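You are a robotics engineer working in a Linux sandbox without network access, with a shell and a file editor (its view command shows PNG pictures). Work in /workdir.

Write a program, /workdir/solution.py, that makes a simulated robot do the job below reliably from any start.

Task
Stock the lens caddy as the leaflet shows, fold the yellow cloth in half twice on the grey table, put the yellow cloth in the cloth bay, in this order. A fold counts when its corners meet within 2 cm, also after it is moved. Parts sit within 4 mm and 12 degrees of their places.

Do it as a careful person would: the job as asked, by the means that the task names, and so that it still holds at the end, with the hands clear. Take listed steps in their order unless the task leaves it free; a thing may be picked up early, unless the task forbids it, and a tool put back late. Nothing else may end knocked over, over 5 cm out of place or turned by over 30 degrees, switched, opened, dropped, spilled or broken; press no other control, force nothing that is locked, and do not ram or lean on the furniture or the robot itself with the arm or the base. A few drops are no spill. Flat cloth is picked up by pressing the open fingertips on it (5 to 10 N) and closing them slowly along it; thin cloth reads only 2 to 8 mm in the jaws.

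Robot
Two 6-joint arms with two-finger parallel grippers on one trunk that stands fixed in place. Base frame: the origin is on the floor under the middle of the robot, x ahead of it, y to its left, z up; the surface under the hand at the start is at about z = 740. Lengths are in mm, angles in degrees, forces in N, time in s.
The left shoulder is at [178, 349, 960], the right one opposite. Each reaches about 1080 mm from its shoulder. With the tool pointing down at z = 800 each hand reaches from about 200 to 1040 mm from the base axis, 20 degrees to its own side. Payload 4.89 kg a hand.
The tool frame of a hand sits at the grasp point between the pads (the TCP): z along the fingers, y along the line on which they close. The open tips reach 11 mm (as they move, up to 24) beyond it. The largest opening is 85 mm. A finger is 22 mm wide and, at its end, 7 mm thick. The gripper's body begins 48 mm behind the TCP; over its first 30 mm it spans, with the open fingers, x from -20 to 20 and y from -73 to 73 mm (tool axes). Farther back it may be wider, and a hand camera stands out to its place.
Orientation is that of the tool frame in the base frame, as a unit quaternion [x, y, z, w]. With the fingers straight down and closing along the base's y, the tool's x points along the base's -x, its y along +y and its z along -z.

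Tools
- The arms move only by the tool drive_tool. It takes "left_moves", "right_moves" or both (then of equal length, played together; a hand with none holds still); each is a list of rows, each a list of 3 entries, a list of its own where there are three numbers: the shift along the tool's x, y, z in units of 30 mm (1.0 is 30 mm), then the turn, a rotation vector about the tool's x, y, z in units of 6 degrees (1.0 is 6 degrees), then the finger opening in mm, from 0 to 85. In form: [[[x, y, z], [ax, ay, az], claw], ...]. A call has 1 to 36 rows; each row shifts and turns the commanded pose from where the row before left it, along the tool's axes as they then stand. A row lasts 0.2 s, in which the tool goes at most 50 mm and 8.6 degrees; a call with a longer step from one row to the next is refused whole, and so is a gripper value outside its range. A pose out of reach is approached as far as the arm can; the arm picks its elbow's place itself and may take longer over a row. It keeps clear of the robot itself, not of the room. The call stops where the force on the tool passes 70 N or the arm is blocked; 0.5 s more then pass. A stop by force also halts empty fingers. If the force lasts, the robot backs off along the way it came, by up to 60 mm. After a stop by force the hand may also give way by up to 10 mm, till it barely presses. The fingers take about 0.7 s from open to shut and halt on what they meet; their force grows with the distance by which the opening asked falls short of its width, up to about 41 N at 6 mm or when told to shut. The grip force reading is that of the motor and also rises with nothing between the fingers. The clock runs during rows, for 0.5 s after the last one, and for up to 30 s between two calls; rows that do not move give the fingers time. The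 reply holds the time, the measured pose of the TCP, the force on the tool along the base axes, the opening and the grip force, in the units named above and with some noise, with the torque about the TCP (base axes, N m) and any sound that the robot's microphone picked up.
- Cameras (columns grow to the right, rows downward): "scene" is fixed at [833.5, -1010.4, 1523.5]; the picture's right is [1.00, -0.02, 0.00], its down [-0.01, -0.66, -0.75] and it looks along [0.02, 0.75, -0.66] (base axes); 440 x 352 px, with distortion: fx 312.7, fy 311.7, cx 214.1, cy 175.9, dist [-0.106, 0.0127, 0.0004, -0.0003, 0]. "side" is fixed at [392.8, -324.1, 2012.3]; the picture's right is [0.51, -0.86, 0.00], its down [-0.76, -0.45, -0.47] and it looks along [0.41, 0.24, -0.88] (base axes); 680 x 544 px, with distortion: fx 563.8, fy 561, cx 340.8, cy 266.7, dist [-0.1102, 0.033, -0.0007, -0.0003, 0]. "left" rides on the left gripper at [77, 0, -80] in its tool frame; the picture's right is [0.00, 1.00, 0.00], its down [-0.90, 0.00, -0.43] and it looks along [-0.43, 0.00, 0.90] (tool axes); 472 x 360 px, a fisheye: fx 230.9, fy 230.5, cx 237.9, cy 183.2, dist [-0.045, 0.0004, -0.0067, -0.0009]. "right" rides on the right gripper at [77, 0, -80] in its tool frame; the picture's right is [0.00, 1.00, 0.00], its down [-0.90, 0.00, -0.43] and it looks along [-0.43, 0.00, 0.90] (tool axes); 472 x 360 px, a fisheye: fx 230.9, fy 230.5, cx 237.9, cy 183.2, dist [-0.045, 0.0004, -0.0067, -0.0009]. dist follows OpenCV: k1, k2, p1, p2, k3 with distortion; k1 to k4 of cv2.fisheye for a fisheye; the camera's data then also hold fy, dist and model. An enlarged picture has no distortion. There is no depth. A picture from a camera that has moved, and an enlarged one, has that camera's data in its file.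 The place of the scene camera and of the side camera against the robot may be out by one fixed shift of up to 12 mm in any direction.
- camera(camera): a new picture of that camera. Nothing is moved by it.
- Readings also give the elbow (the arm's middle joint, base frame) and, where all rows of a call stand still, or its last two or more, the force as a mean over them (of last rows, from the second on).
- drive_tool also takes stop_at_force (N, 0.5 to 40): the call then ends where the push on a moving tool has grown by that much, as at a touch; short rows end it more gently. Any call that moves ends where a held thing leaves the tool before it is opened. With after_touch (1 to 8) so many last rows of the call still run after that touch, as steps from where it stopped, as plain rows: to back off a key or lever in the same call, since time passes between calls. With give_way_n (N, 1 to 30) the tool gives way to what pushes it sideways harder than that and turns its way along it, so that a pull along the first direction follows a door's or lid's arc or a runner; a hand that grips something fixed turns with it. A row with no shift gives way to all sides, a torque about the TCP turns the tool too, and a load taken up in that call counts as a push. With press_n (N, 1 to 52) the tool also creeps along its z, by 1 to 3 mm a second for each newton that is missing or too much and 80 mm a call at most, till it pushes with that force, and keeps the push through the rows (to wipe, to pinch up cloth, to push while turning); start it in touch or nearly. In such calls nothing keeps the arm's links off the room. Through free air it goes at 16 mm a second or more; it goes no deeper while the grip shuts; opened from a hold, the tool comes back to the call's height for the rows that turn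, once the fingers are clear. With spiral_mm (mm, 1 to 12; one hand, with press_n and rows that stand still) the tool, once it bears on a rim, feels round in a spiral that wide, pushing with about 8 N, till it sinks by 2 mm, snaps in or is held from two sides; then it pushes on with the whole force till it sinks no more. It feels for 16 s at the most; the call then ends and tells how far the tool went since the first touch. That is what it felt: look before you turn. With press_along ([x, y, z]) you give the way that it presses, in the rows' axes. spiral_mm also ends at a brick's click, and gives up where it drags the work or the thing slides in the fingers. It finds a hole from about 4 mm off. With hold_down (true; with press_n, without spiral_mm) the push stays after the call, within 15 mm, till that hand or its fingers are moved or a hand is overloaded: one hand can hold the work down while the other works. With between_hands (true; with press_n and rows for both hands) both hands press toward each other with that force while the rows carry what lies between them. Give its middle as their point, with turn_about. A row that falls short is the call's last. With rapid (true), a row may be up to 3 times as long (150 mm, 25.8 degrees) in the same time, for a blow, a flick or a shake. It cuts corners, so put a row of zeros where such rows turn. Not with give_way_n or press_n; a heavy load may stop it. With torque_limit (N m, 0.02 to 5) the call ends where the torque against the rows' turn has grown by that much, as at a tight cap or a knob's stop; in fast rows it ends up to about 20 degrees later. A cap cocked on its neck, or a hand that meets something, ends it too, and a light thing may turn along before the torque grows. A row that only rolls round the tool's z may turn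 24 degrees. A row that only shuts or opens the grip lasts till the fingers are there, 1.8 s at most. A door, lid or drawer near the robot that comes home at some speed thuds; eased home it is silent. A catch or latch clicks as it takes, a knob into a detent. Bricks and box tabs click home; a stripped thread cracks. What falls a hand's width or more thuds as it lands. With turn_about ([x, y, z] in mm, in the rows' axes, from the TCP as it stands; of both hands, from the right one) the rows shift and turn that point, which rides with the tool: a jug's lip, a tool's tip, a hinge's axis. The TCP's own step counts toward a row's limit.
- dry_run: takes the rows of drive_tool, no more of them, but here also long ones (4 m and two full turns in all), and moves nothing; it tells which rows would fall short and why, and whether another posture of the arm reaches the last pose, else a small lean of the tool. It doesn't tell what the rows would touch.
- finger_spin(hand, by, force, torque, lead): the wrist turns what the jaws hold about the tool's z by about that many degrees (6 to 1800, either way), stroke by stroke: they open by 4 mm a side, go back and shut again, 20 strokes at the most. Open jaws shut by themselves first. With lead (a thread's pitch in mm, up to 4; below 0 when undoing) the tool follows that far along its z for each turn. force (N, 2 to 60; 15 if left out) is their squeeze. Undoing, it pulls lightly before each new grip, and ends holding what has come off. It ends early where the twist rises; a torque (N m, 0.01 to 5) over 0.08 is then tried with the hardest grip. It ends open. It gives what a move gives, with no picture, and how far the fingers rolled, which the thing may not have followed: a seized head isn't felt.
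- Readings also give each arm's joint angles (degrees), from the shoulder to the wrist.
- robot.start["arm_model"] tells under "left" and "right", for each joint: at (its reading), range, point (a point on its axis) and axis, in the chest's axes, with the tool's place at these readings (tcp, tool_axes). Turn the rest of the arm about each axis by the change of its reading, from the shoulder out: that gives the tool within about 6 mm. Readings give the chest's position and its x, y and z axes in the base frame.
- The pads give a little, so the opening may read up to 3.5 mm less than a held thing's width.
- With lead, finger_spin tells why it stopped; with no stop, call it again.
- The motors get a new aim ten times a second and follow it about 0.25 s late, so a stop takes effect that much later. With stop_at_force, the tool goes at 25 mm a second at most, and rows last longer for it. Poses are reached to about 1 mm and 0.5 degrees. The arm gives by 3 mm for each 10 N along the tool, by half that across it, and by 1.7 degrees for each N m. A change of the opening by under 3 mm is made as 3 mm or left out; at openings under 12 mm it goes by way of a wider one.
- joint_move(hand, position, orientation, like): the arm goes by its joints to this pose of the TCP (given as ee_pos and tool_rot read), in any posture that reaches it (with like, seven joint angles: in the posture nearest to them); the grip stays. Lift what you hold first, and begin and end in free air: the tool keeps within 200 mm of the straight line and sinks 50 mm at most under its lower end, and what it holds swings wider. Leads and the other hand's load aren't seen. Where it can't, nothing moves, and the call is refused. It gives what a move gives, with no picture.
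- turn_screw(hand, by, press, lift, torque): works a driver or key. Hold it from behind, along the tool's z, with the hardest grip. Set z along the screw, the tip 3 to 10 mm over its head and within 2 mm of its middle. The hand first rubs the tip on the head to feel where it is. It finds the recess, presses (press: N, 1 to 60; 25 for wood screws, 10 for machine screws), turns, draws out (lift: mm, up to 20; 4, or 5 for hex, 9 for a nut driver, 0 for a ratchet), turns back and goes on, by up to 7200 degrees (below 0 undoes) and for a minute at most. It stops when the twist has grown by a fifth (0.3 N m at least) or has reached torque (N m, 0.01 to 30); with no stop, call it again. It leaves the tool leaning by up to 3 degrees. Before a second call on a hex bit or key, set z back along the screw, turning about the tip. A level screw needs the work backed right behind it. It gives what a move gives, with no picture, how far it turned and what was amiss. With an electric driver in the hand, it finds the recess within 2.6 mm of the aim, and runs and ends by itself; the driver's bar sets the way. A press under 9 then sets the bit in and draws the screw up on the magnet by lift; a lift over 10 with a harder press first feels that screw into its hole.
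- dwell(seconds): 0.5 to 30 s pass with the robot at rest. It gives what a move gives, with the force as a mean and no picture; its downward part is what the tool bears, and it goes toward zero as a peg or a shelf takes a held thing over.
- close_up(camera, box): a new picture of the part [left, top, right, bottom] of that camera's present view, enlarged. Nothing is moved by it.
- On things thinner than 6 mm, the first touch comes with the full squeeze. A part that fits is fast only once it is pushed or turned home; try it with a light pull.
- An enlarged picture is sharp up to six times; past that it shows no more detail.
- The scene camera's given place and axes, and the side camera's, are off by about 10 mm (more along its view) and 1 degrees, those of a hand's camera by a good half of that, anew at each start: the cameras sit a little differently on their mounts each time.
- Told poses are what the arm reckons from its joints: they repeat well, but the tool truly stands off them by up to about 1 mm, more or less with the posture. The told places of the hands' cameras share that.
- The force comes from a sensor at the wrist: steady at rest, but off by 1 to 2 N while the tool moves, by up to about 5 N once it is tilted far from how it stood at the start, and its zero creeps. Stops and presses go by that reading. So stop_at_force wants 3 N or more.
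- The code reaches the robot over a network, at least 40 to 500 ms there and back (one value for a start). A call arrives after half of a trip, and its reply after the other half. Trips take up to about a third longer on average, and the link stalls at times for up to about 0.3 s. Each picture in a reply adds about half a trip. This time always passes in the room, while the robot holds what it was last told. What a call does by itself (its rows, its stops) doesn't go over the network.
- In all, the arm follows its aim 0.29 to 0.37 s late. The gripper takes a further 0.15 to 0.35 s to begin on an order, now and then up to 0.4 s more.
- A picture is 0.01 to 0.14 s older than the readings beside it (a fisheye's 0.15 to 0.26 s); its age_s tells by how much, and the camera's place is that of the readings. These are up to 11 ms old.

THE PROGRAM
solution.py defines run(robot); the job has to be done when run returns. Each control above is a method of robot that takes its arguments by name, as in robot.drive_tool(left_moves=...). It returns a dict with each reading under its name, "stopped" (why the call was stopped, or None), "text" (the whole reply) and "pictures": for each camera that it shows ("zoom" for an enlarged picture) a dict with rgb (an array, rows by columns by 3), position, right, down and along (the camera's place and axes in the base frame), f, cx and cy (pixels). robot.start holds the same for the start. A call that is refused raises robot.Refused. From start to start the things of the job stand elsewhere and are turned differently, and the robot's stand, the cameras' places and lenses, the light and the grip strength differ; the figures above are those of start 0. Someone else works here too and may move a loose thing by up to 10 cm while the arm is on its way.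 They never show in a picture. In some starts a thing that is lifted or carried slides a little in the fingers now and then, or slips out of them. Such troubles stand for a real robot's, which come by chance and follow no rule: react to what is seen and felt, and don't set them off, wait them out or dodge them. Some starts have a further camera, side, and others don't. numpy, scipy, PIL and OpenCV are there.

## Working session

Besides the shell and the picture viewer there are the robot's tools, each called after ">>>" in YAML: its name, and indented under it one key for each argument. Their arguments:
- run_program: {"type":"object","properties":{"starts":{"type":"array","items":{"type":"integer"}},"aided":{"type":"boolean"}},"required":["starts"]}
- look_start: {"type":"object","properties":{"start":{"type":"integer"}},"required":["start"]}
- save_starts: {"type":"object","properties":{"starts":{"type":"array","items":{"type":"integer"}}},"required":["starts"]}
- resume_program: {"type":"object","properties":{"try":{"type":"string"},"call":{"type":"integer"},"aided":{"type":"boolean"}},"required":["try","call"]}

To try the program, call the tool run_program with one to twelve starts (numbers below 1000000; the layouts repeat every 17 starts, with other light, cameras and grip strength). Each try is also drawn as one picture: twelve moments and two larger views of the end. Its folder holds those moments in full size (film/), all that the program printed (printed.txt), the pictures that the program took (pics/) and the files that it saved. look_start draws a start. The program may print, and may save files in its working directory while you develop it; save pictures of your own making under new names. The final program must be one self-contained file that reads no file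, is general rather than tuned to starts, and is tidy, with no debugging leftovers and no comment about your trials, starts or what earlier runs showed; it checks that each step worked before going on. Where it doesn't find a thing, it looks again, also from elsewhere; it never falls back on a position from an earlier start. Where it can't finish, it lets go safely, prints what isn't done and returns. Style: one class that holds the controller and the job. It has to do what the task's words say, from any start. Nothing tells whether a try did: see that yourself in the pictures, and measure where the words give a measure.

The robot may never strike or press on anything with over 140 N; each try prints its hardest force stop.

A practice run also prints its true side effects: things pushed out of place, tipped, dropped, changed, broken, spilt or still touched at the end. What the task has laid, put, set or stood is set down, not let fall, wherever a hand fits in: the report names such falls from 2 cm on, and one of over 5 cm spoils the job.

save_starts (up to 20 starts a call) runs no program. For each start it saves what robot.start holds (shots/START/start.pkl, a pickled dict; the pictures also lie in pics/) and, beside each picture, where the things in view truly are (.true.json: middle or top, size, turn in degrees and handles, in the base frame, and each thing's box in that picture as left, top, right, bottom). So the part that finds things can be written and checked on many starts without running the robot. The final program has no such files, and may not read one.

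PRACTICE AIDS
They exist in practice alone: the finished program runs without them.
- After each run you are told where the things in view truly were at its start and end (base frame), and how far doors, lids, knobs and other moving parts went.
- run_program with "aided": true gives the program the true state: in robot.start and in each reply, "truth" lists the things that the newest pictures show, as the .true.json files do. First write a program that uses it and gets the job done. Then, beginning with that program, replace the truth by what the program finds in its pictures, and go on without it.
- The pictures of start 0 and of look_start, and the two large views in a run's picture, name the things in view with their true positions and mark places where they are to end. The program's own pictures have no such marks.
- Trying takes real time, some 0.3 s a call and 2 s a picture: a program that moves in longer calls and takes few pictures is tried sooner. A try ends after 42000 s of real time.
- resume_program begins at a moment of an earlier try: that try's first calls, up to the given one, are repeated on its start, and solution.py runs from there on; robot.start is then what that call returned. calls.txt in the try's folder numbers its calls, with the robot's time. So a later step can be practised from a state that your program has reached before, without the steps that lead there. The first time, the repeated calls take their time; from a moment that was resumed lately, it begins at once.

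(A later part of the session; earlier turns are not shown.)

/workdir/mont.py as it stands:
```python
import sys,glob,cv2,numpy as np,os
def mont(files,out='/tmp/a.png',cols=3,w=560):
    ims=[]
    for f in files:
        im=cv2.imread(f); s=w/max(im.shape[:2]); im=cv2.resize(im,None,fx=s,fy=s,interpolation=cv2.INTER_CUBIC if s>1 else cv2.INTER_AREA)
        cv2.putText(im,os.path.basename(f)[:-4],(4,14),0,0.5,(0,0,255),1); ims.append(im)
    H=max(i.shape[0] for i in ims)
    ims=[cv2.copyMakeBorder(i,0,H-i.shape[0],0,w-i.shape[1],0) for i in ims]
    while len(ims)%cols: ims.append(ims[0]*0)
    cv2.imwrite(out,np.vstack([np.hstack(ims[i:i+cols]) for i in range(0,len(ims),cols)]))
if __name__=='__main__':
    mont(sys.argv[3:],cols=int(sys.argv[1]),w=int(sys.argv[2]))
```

View /tmp/a.png

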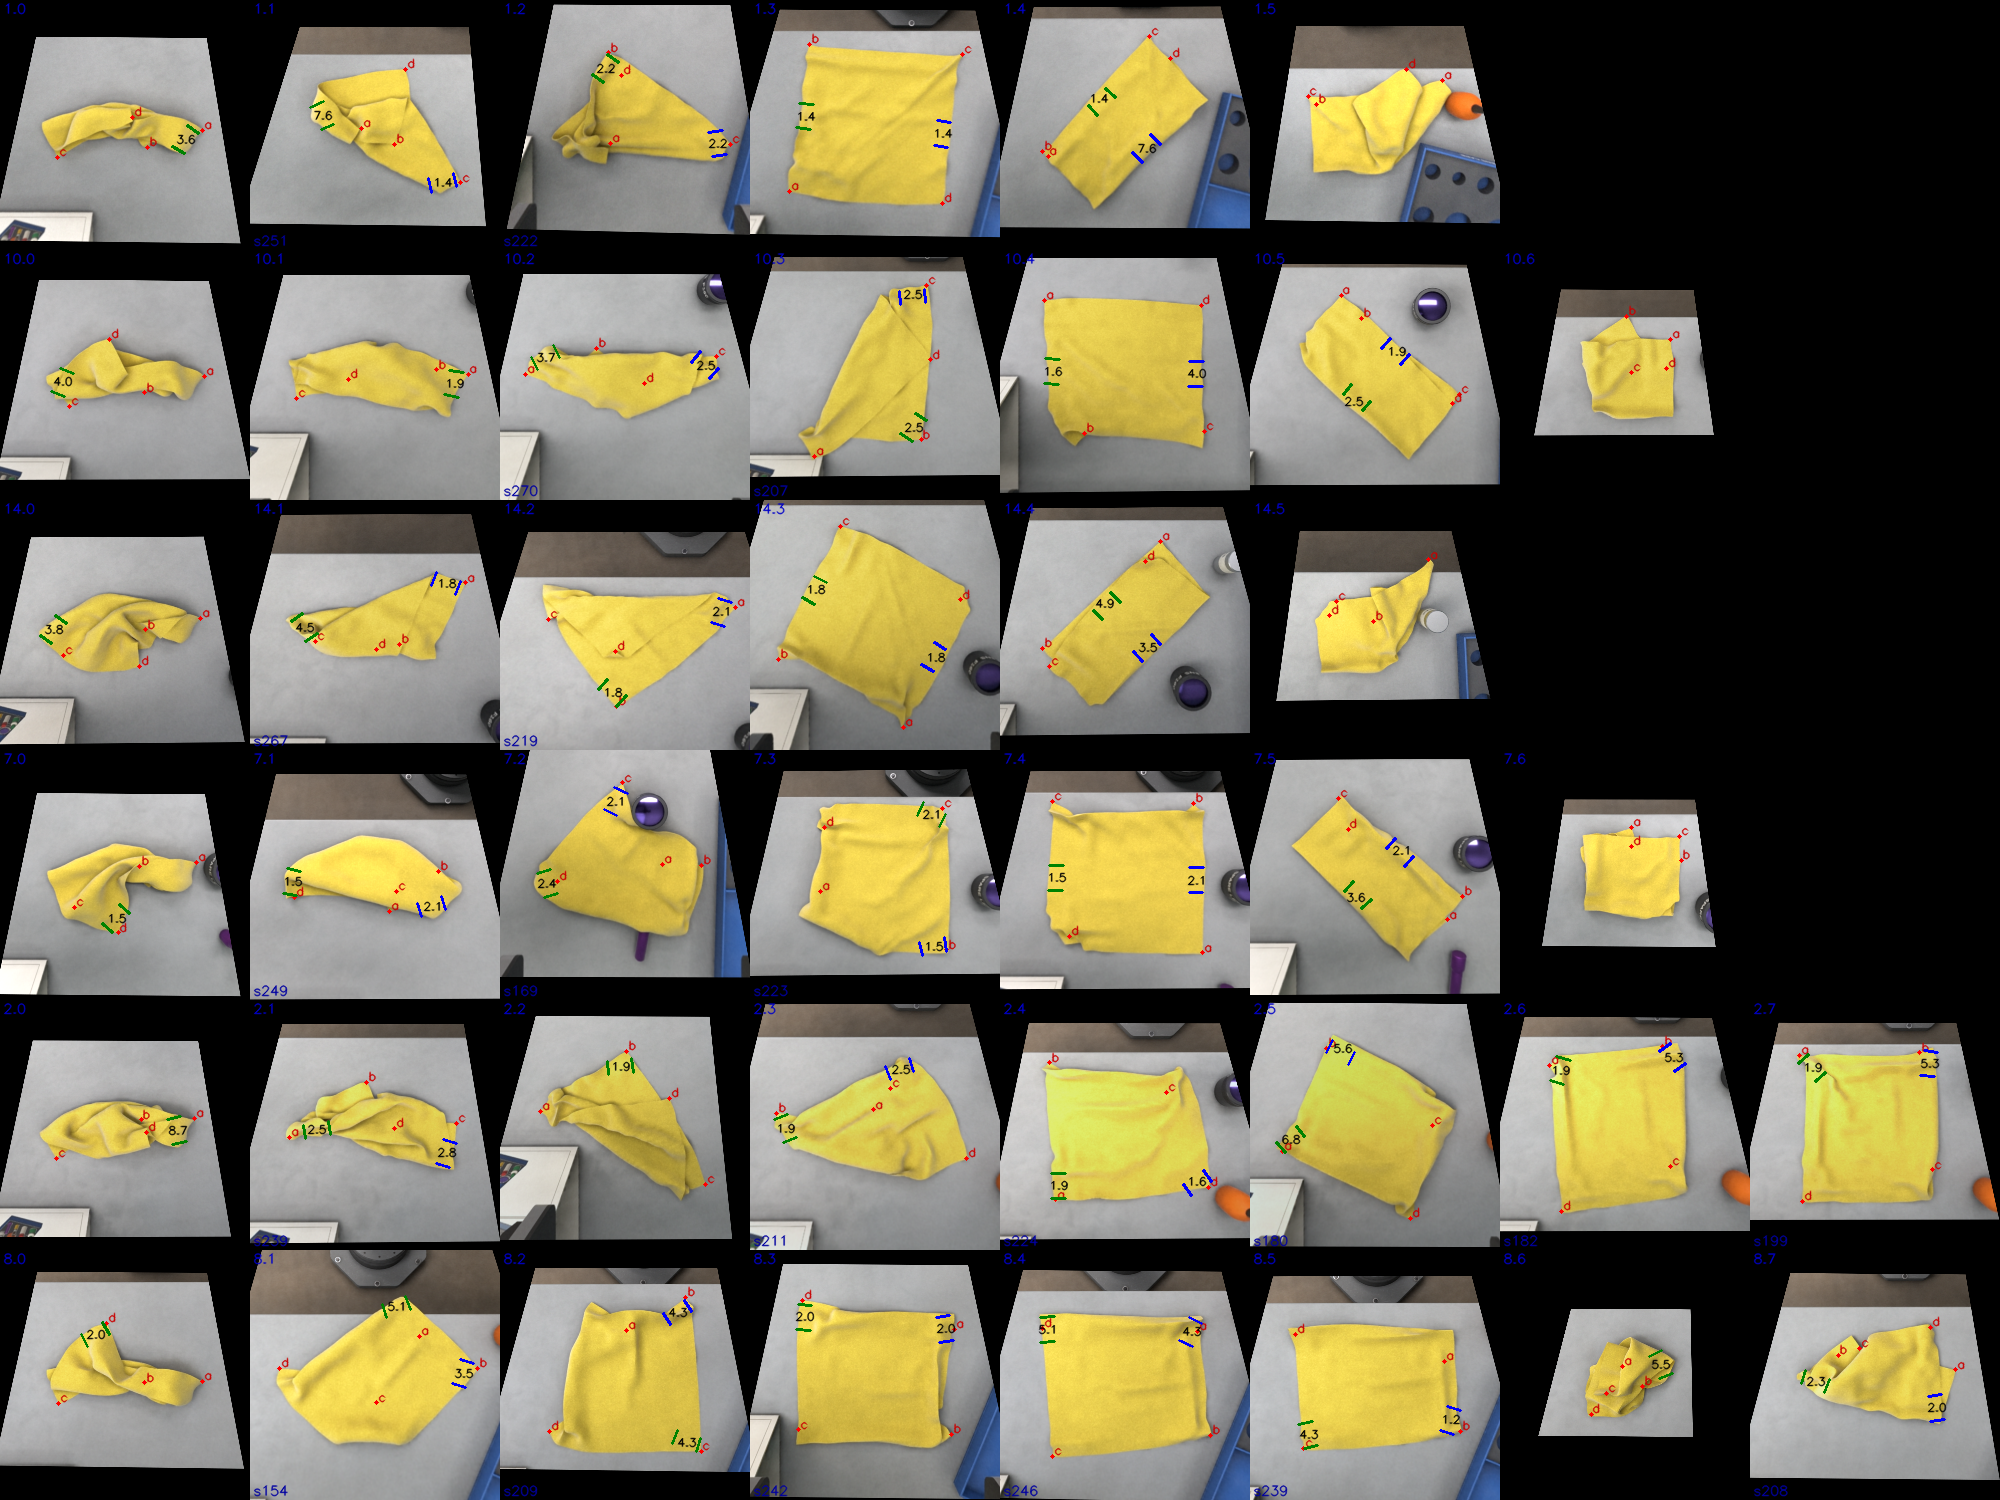

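```bash
cd /workdir
for s in 1 10 14 7; do echo == $s; sed -n '/FLAT/,$p' runs/014_start$s/log.txt | cut -c7-220 | sed 's/, /,/g; s/\.0\([],]\)/\1/g; s/  */ /g' | grep -vE "_scene$|_side$|unshifted|stop the|fold plan"; done; python3 mont.py 4 450 runs/014_start{1,10,14,7}/n*hang_scene.jpg runs/014_start{1,10,14,7}/n*hang_side.jpg
```

```text
== 1
 251.7 c96 FLAT
 0. , 0. ]),'right': array([ 588.61644877,-251.96836403, 764.2 , 82.81700436,
 0. , 0. ])}
 275.3 c104 pinched left [617.1,-31.7,765.2,-96.9,0.6,0.5] [0.6,-1,1] 1.40 right [589.5,-252,765,82.7,-0.2,-0] [0.9,-0,0.8] 1.40
 279.5 c106 CL hang [[570,-256,781],[568,-259,780],[608,-12,762],[629,-18,791]] 900.00 0.12 sides [245,4,251,36] diag [248,249]
 279.5 c106 widths 1.40 1.40
 279.5 c108 lay plan 19.72 (array([661.,-56.,746.]),np.float64(45.0),np.float64(221.55776069151534))
 287.3 c110 CL laid [[674,-212,741],[667,-220,741],[481,-50,746],[516,-16,742]] 761.00 0.50 sides [252,11,252,49] diag [252,254]
 300.9 c117 CL FOLD1 [[673,-212,741],[666,-220,741],[481,-50,746],[516,-16,742]] 763.00 0.50 sides [251,11,251,49] diag [251,253]
 300.9 c117 RECT [139.9,254.3] 0.92 0.52
 0. , 0. ]),'right': array([ 580.17596693,-132.08774002, 765.19199453, 44.26279663,
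 16. , 0. ])}
 315.7 c124 stop stopped in row 4 (left hand): the force on the tool changed by as much as was asked; the commanded pose now li
 330.9 c125 pinched left [660.8,-54.1,765.7,-135.6,0.3,0.2] [0.5,-0.1,1.5] 7.60 right [581.7,-130.9,766.8,44.2,16.5,0.3] [1.5,1.2,1.6] 1.40
 335.1 c127 CL hang [[688,-23,741],[598,-134,775],[572,-136,774],[648,-23,740]] 906.00 0.15 sides [40,147,26,140] diag [165,127]
 335.1 c127 widths 7.20 1.40
 335.1 c129 lay plan 15.69 (array([601.,-32.,746.]),np.float64(0.0),np.float64(101.42805675532185))
 343.2 c131 CL laid [[473,103,742],[510,-97,741],[496,-111,749],[454,43,741]] 774.00 0.37 sides [63,203,21,160] diag [215,151]
 356.6 c138 CL FOLD2 [[471,103,741],[510,-98,741],[496,-112,748],[453,45,741]] 777.00 0.38 sides [61,205,21,163] diag [217,154]
 356.6 c138 RECT [148.8,246] 0.67 0.39
== 10
 291.2 c114 FLAT
 0. , 0. ]),'right': array([ 787.77824301,-261.35304778, 764.2 , 88.89592745,
 0. , 0. ])}
 315.2 c122 pinched left [792.8,-31.1,765.6,-91.1,0.3,0.5] [0.6,-0.2,1.4] 4.00 right [788.3,-261.6,765.7,88.9,-0.1,-0.4] [0.5,-0.2,1.5] 1.60
 320.1 c124 CL hang [[762,-278,791],[795,-238,775],[794,-29,764],[779,-31,786]] 900.00 0.13 sides [248,54,209,27] diag [252,208]
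 320.1 c124 widths 1.90 1.60
 320.1 c126 lay plan 25.16 (array([ 711.,-152., 746.]),np.float64(-45.0),np.float64(231.32279572103013))
 328.7 c128 CL laid [[548,-180,744],[585,-144,741],[707,11,741],[721,2,745]] 763.00 0.46 sides [251,52,197,17] diag [249,200]
 341.6 c135 CL FOLD1 [[548,-177,743],[584,-144,742],[707,12,741],[721,2,745]] 757.00 0.48 sides [249,49,199,18] diag [247,200]
 341.6 c135 RECT [131.9,255.1] 0.94 0.50
 0. , 0. ]),'right': array([ 719.12166351,-159.00815593, 764.95495658, 139.58338535,
 24. , 0. ])}
 364.0 c143 pinched left [637.5,-89.4,766.1,-40.5,0.2,0.1] [0.1,0,1.9] 1.90 right [718.6,-157.6,767.5,139.8,23.7,-0.2] [-0.5,1.4,2.5] 2.50
 368.2 c145 CL hang [[628,-99,776],[665,-137,741],[708,-109,741],[652,-79,782]] 903.00 0.11 sides [32,64,51,76] diag [88,72]
 368.2 c145 widths 1.90 2.50
 368.2 c147 lay plan 27.46 (array([ 651.,-164., 746.]),np.float64(0.0),np.float64(97.38775853841231))
 376.5 c149 CL laid [[540,-114,741],[505,-186,743],[590,-173,741],[585,-118,741]] 774.00 0.27 sides [45,80,86,55] diag [77,105]
 390.2 c156 CL FOLD2 [[538,-111,741],[501,-181,746],[591,-173,741],[585,-117,741]] 774.00 0.28 sides [47,79,90,56] diag [82,106]
 390.2 c156 RECT [143.8,163.9] 0.78 0.29
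== 14
 246.2 c96 FLAT
 8. , 0. ]),'right': array([ 689.16124576,-306.14387407, 764.2 , 60.90623579,
 0. , 0. ])}
 275.8 c104 pinched left [797.5,-112.7,766,-119.4,8,0.3] [-0,-1.3,1.5] 1.80 right [689.5,-306.2,765.3,61.2,0.4,-0.2] [0.3,-0.1,1.1] 1.80
 280.1 c106 CL hang [[804,-87,777],[697,-315,760],[661,-317,798],[792,-124,790]] 900.00 0.16 sides [41,252,52,233] diag [272,215]
 280.1 c106 widths 1.80 1.80
 280.1 c108 lay plan 30.81 (array([ 761.,-104., 746.]),np.float64(44.99999999999999),np.float64(218.4934556151598))
 288.8 c110 CL laid [[587,-83,748],[759,-272,741],[787,-263,742],[620,-108,743]] 759.00 0.50 sides [42,256,29,228] diag [269,215]
 303.4 c117 CL FOLD1 [[587,-84,748],[759,-272,741],[787,-262,743],[620,-108,743]] 758.00 0.51 sides [41,255,30,227] diag [268,215]
 303.4 c117 RECT [129.5,268.9] 0.94 0.52
 0. , 0. ]),'right': array([ 685.64653863,-175.86243969, 765.19199453, 44.53590229,
 16. , 0. ])}
 322.6 c125 stop stopped in row 8 (right hand): the held thing left the tool; the commanded pose is now the measured one
 322.6 c125 pinched left [758,-105.6,765.4,-135.8,-0.2,0.2] [0,-0.9,1.2] 3.50 right [686.6,-174.7,767.4,44.4,16.2,-0.2] [1,1.2,2.2] 4.90
 327.7 c127 CL hang [[733,-84,741],[788,-151,741],[711,-168,777],[695,-170,804]] 908.00 0.15 sides [113,87,87,31] diag [94,114]
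 327.7 c127 widths 1.80 1.80
 327.7 c129 lay plan 27.21 (array([701.,-92.,746.]),np.float64(-7.105427357601002e-15),np.float64(91.73623778922808))
 335.6 c131 CL laid [[542,11,745],[636,-70,754],[601,-122,746],[622,-136,741]] 797.00 0.28 sides [167,124,63,26] diag [146,69]
 349.2 c138 CL FOLD2 [[533,19,747],[632,-69,751],[599,-128,745],[622,-140,741]] 776.00 0.31 sides [182,133,68,26] diag [161,72]
 349.2 c138 RECT [132.4,231.7] 0.63 0.31
== 7
 304.7 c117 FLAT
 0. , 0. ]),'right': array([ 539.30077845,-378.24195903, 764.2 , 88.78281924,
 0. , 0. ])}
 330.5 c125 pinched left [544.8,-153.7,764.4,-90.8,0.1,-0.1] [0.7,0.1,0.2] 2.10 right [540.8,-378.3,765.5,89,-0.1,-0.1] [1.5,-0.1,1.3] 1.50
 335.0 c127 CL hang [[544,-139,787],[542,-145,762],[535,-396,765],[534,-357,800]] 900.00 0.12 sides [219,26,251,52] diag [258,216]
 335.0 c127 widths 1.50 1.50
 335.0 c129 lay plan 27.31 (array([ 623.,-274., 746.]),np.float64(-44.999999999999986),np.float64(224.79122399504118))
 343.1 c131 CL laid [[661,-123,741],[623,-99,745],[468,-298,741],[516,-283,752]] 766.00 0.49 sides [216,45,252,51] diag [261,213]
 356.6 c138 CL FOLD1 [[661,-123,741],[623,-99,745],[467,-297,741],[516,-282,752]] 766.00 0.49 sides [215,45,252,52] diag [261,212]
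 356.6 c138 RECT [136.9,259.4] 0.89 0.50
 8. , 0. ]),'right': array([ 626.41603315,-271.66271992, 765.19199453, 135.34494666,
 16. , 0. ])}
 388.5 c146 pinched left [551.1,-196.5,765.6,-44.6,8.1,-0.1] [1.7,-0.9,1.1] 2.10 right [626.1,-271.2,767.5,135.2,16,-0.1] [-0.3,0.5,2.3] 3.60
 393.0 c148 CL hang [[573,-203,773],[540,-173,793],[521,-193,781],[562,-231,806]] 906.00 0.11 sides [45,49,30,61] diag [54,63]
 393.0 c148 widths 2.10 3.60
 393.0 c150 lay plan 27.28 (array([ 551.,-214., 746.]),np.float64(0.0),np.float64(95.72073306893238))
 401.6 c152 CL laid [[426,-218,742],[476,-138,741],[442,-139,744],[455,-217,752]] 771.00 0.30 sides [31,94,34,79] diag [81,82]
 415.9 c159 CL FOLD2 [[424,-216,742],[477,-137,741],[439,-139,744],[454,-216,753]] 766.00 0.30 sides [32,95,38,79] diag [78,83]
 415.9 c159 RECT [142,159.4] 0.85 0.31
```

View /tmp/a.png

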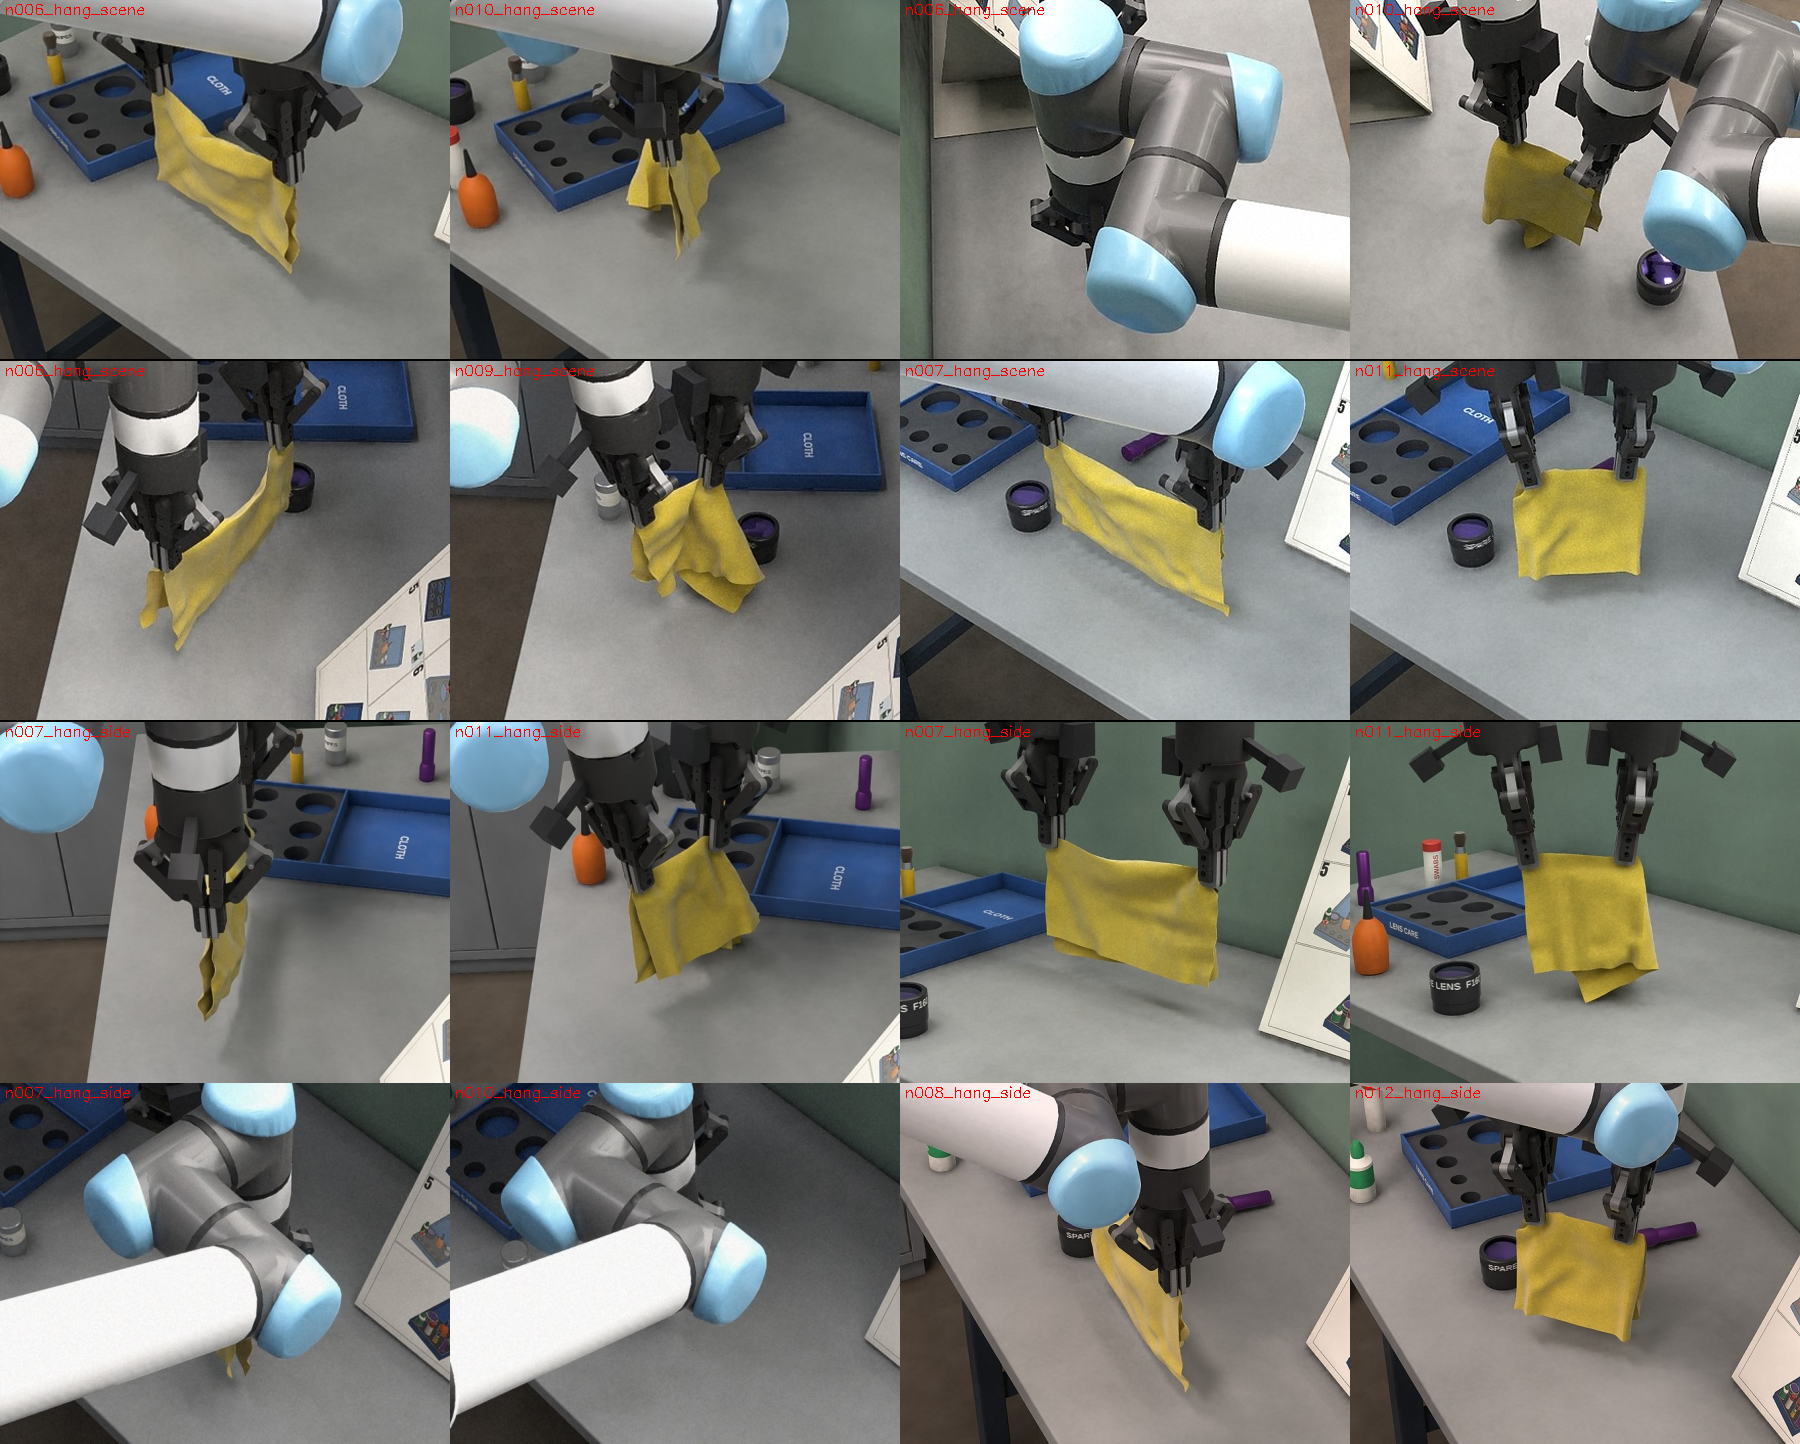

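```bash
cd /workdir && python3 seq.py 014 8 0 4 13 16; head -3 runs/014_start4/log.txt | cut -c1-150; grep -E "cal |STATE" runs/014_start4/log.txt | cut -c1-30; grep -h -B3 -A1 LOWERING runs/014_start{13,8}/log.txt | cut -c1-200; grep -h unshifted runs/014_*/log.txt | awk '{print $(NF-1)}' | sort -n | tail -5
```

```text
    0   40.6 c17  calibration right [3.1,1.5,4.3,-0.5,-0.0,-0.1] 1.00 [705.2,202.8,740.0] -89.46
    0   40.6 c17  cal True
   89   83.8 c34  calibration left [0.5,1.8,1.1,-0.2,-0.2,1.0] 0.96 [705.3,202.0,740.0] -89.53
    0   40.6 c17  cal True
   89   83.8 c34  cal True
  110   92.8 c38  CL STATE 0 [
  409  138.6 c54  CL STATE 1 [
  650  185.7 c70  CL STATE 2 [
  864  230.0 c86  CL STATE 3 [
 1159  278.6 c102  CL STATE 4 
 1335  322.1 c118  CL STATE 5 
 1615  369.6 c134  CL STATE 6 
 1799  417.9 c150  CL STATE 7 
 1219  272.3 c97  stop stopped in row 4 (right hand): the force on the tool changed by as much as was asked; the commanded pose now l
 1219  272.3 c97  stretched 186.65 [0.0, -3.6, -0.3] [-0.2, 3.2, 0.0] 0.70 2.00
 1237  274.1 c98  lay plan 68.44 (array([ 833., -126.,  746.]), np.float64(30.000000000000007), np.float64(180.20672428965668))
 1285  278.4 c99  LOWERING [542.9,-293.3,1042.1] [717.0,-190.0,740.0]
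 1410  303.4 c110  CL STATE 4 [[663, -144, 741], [667, -149, 742], [766, -235, 741], [671, -110, 742]] 779.00 0.25 sides [35.0,6.0,131.0,157.0] diag [137.0,39.0]
--
 1668  353.6 c146  pinched left [641.3,89.3,765.6,-106.3,-0.3,-0.0] [0.4,-0.7,1.4] 1.20 right [665.1,-138.1,764.8,102.5,0.4,-0.4] [0.4,0.6,0.6] 4.30
 1713  360.8 c149  stop stopped in row 5 (right hand): the force on the tool changed by as much as was asked; the commanded pose now l
 1713  360.8 c149  stretched 239.50 [0.5, 0.3, 0.6] [-0.6, 1.4, -1.1] 0.00 2.00
 1713  360.8 c149  LOWERING [619.7,-28.1,1039.9] [617.0,-20.0,740.0]
 1770  378.1 c158  CL STATE 6 [[585, -118, 741], [616, -87, 746], [628, -144, 754], [661, -169, 751]] 784.00 0.19 sides [92.0,44.0,59.0,42.0] diag [52.0,94.0]
51
55
56
57
60
```

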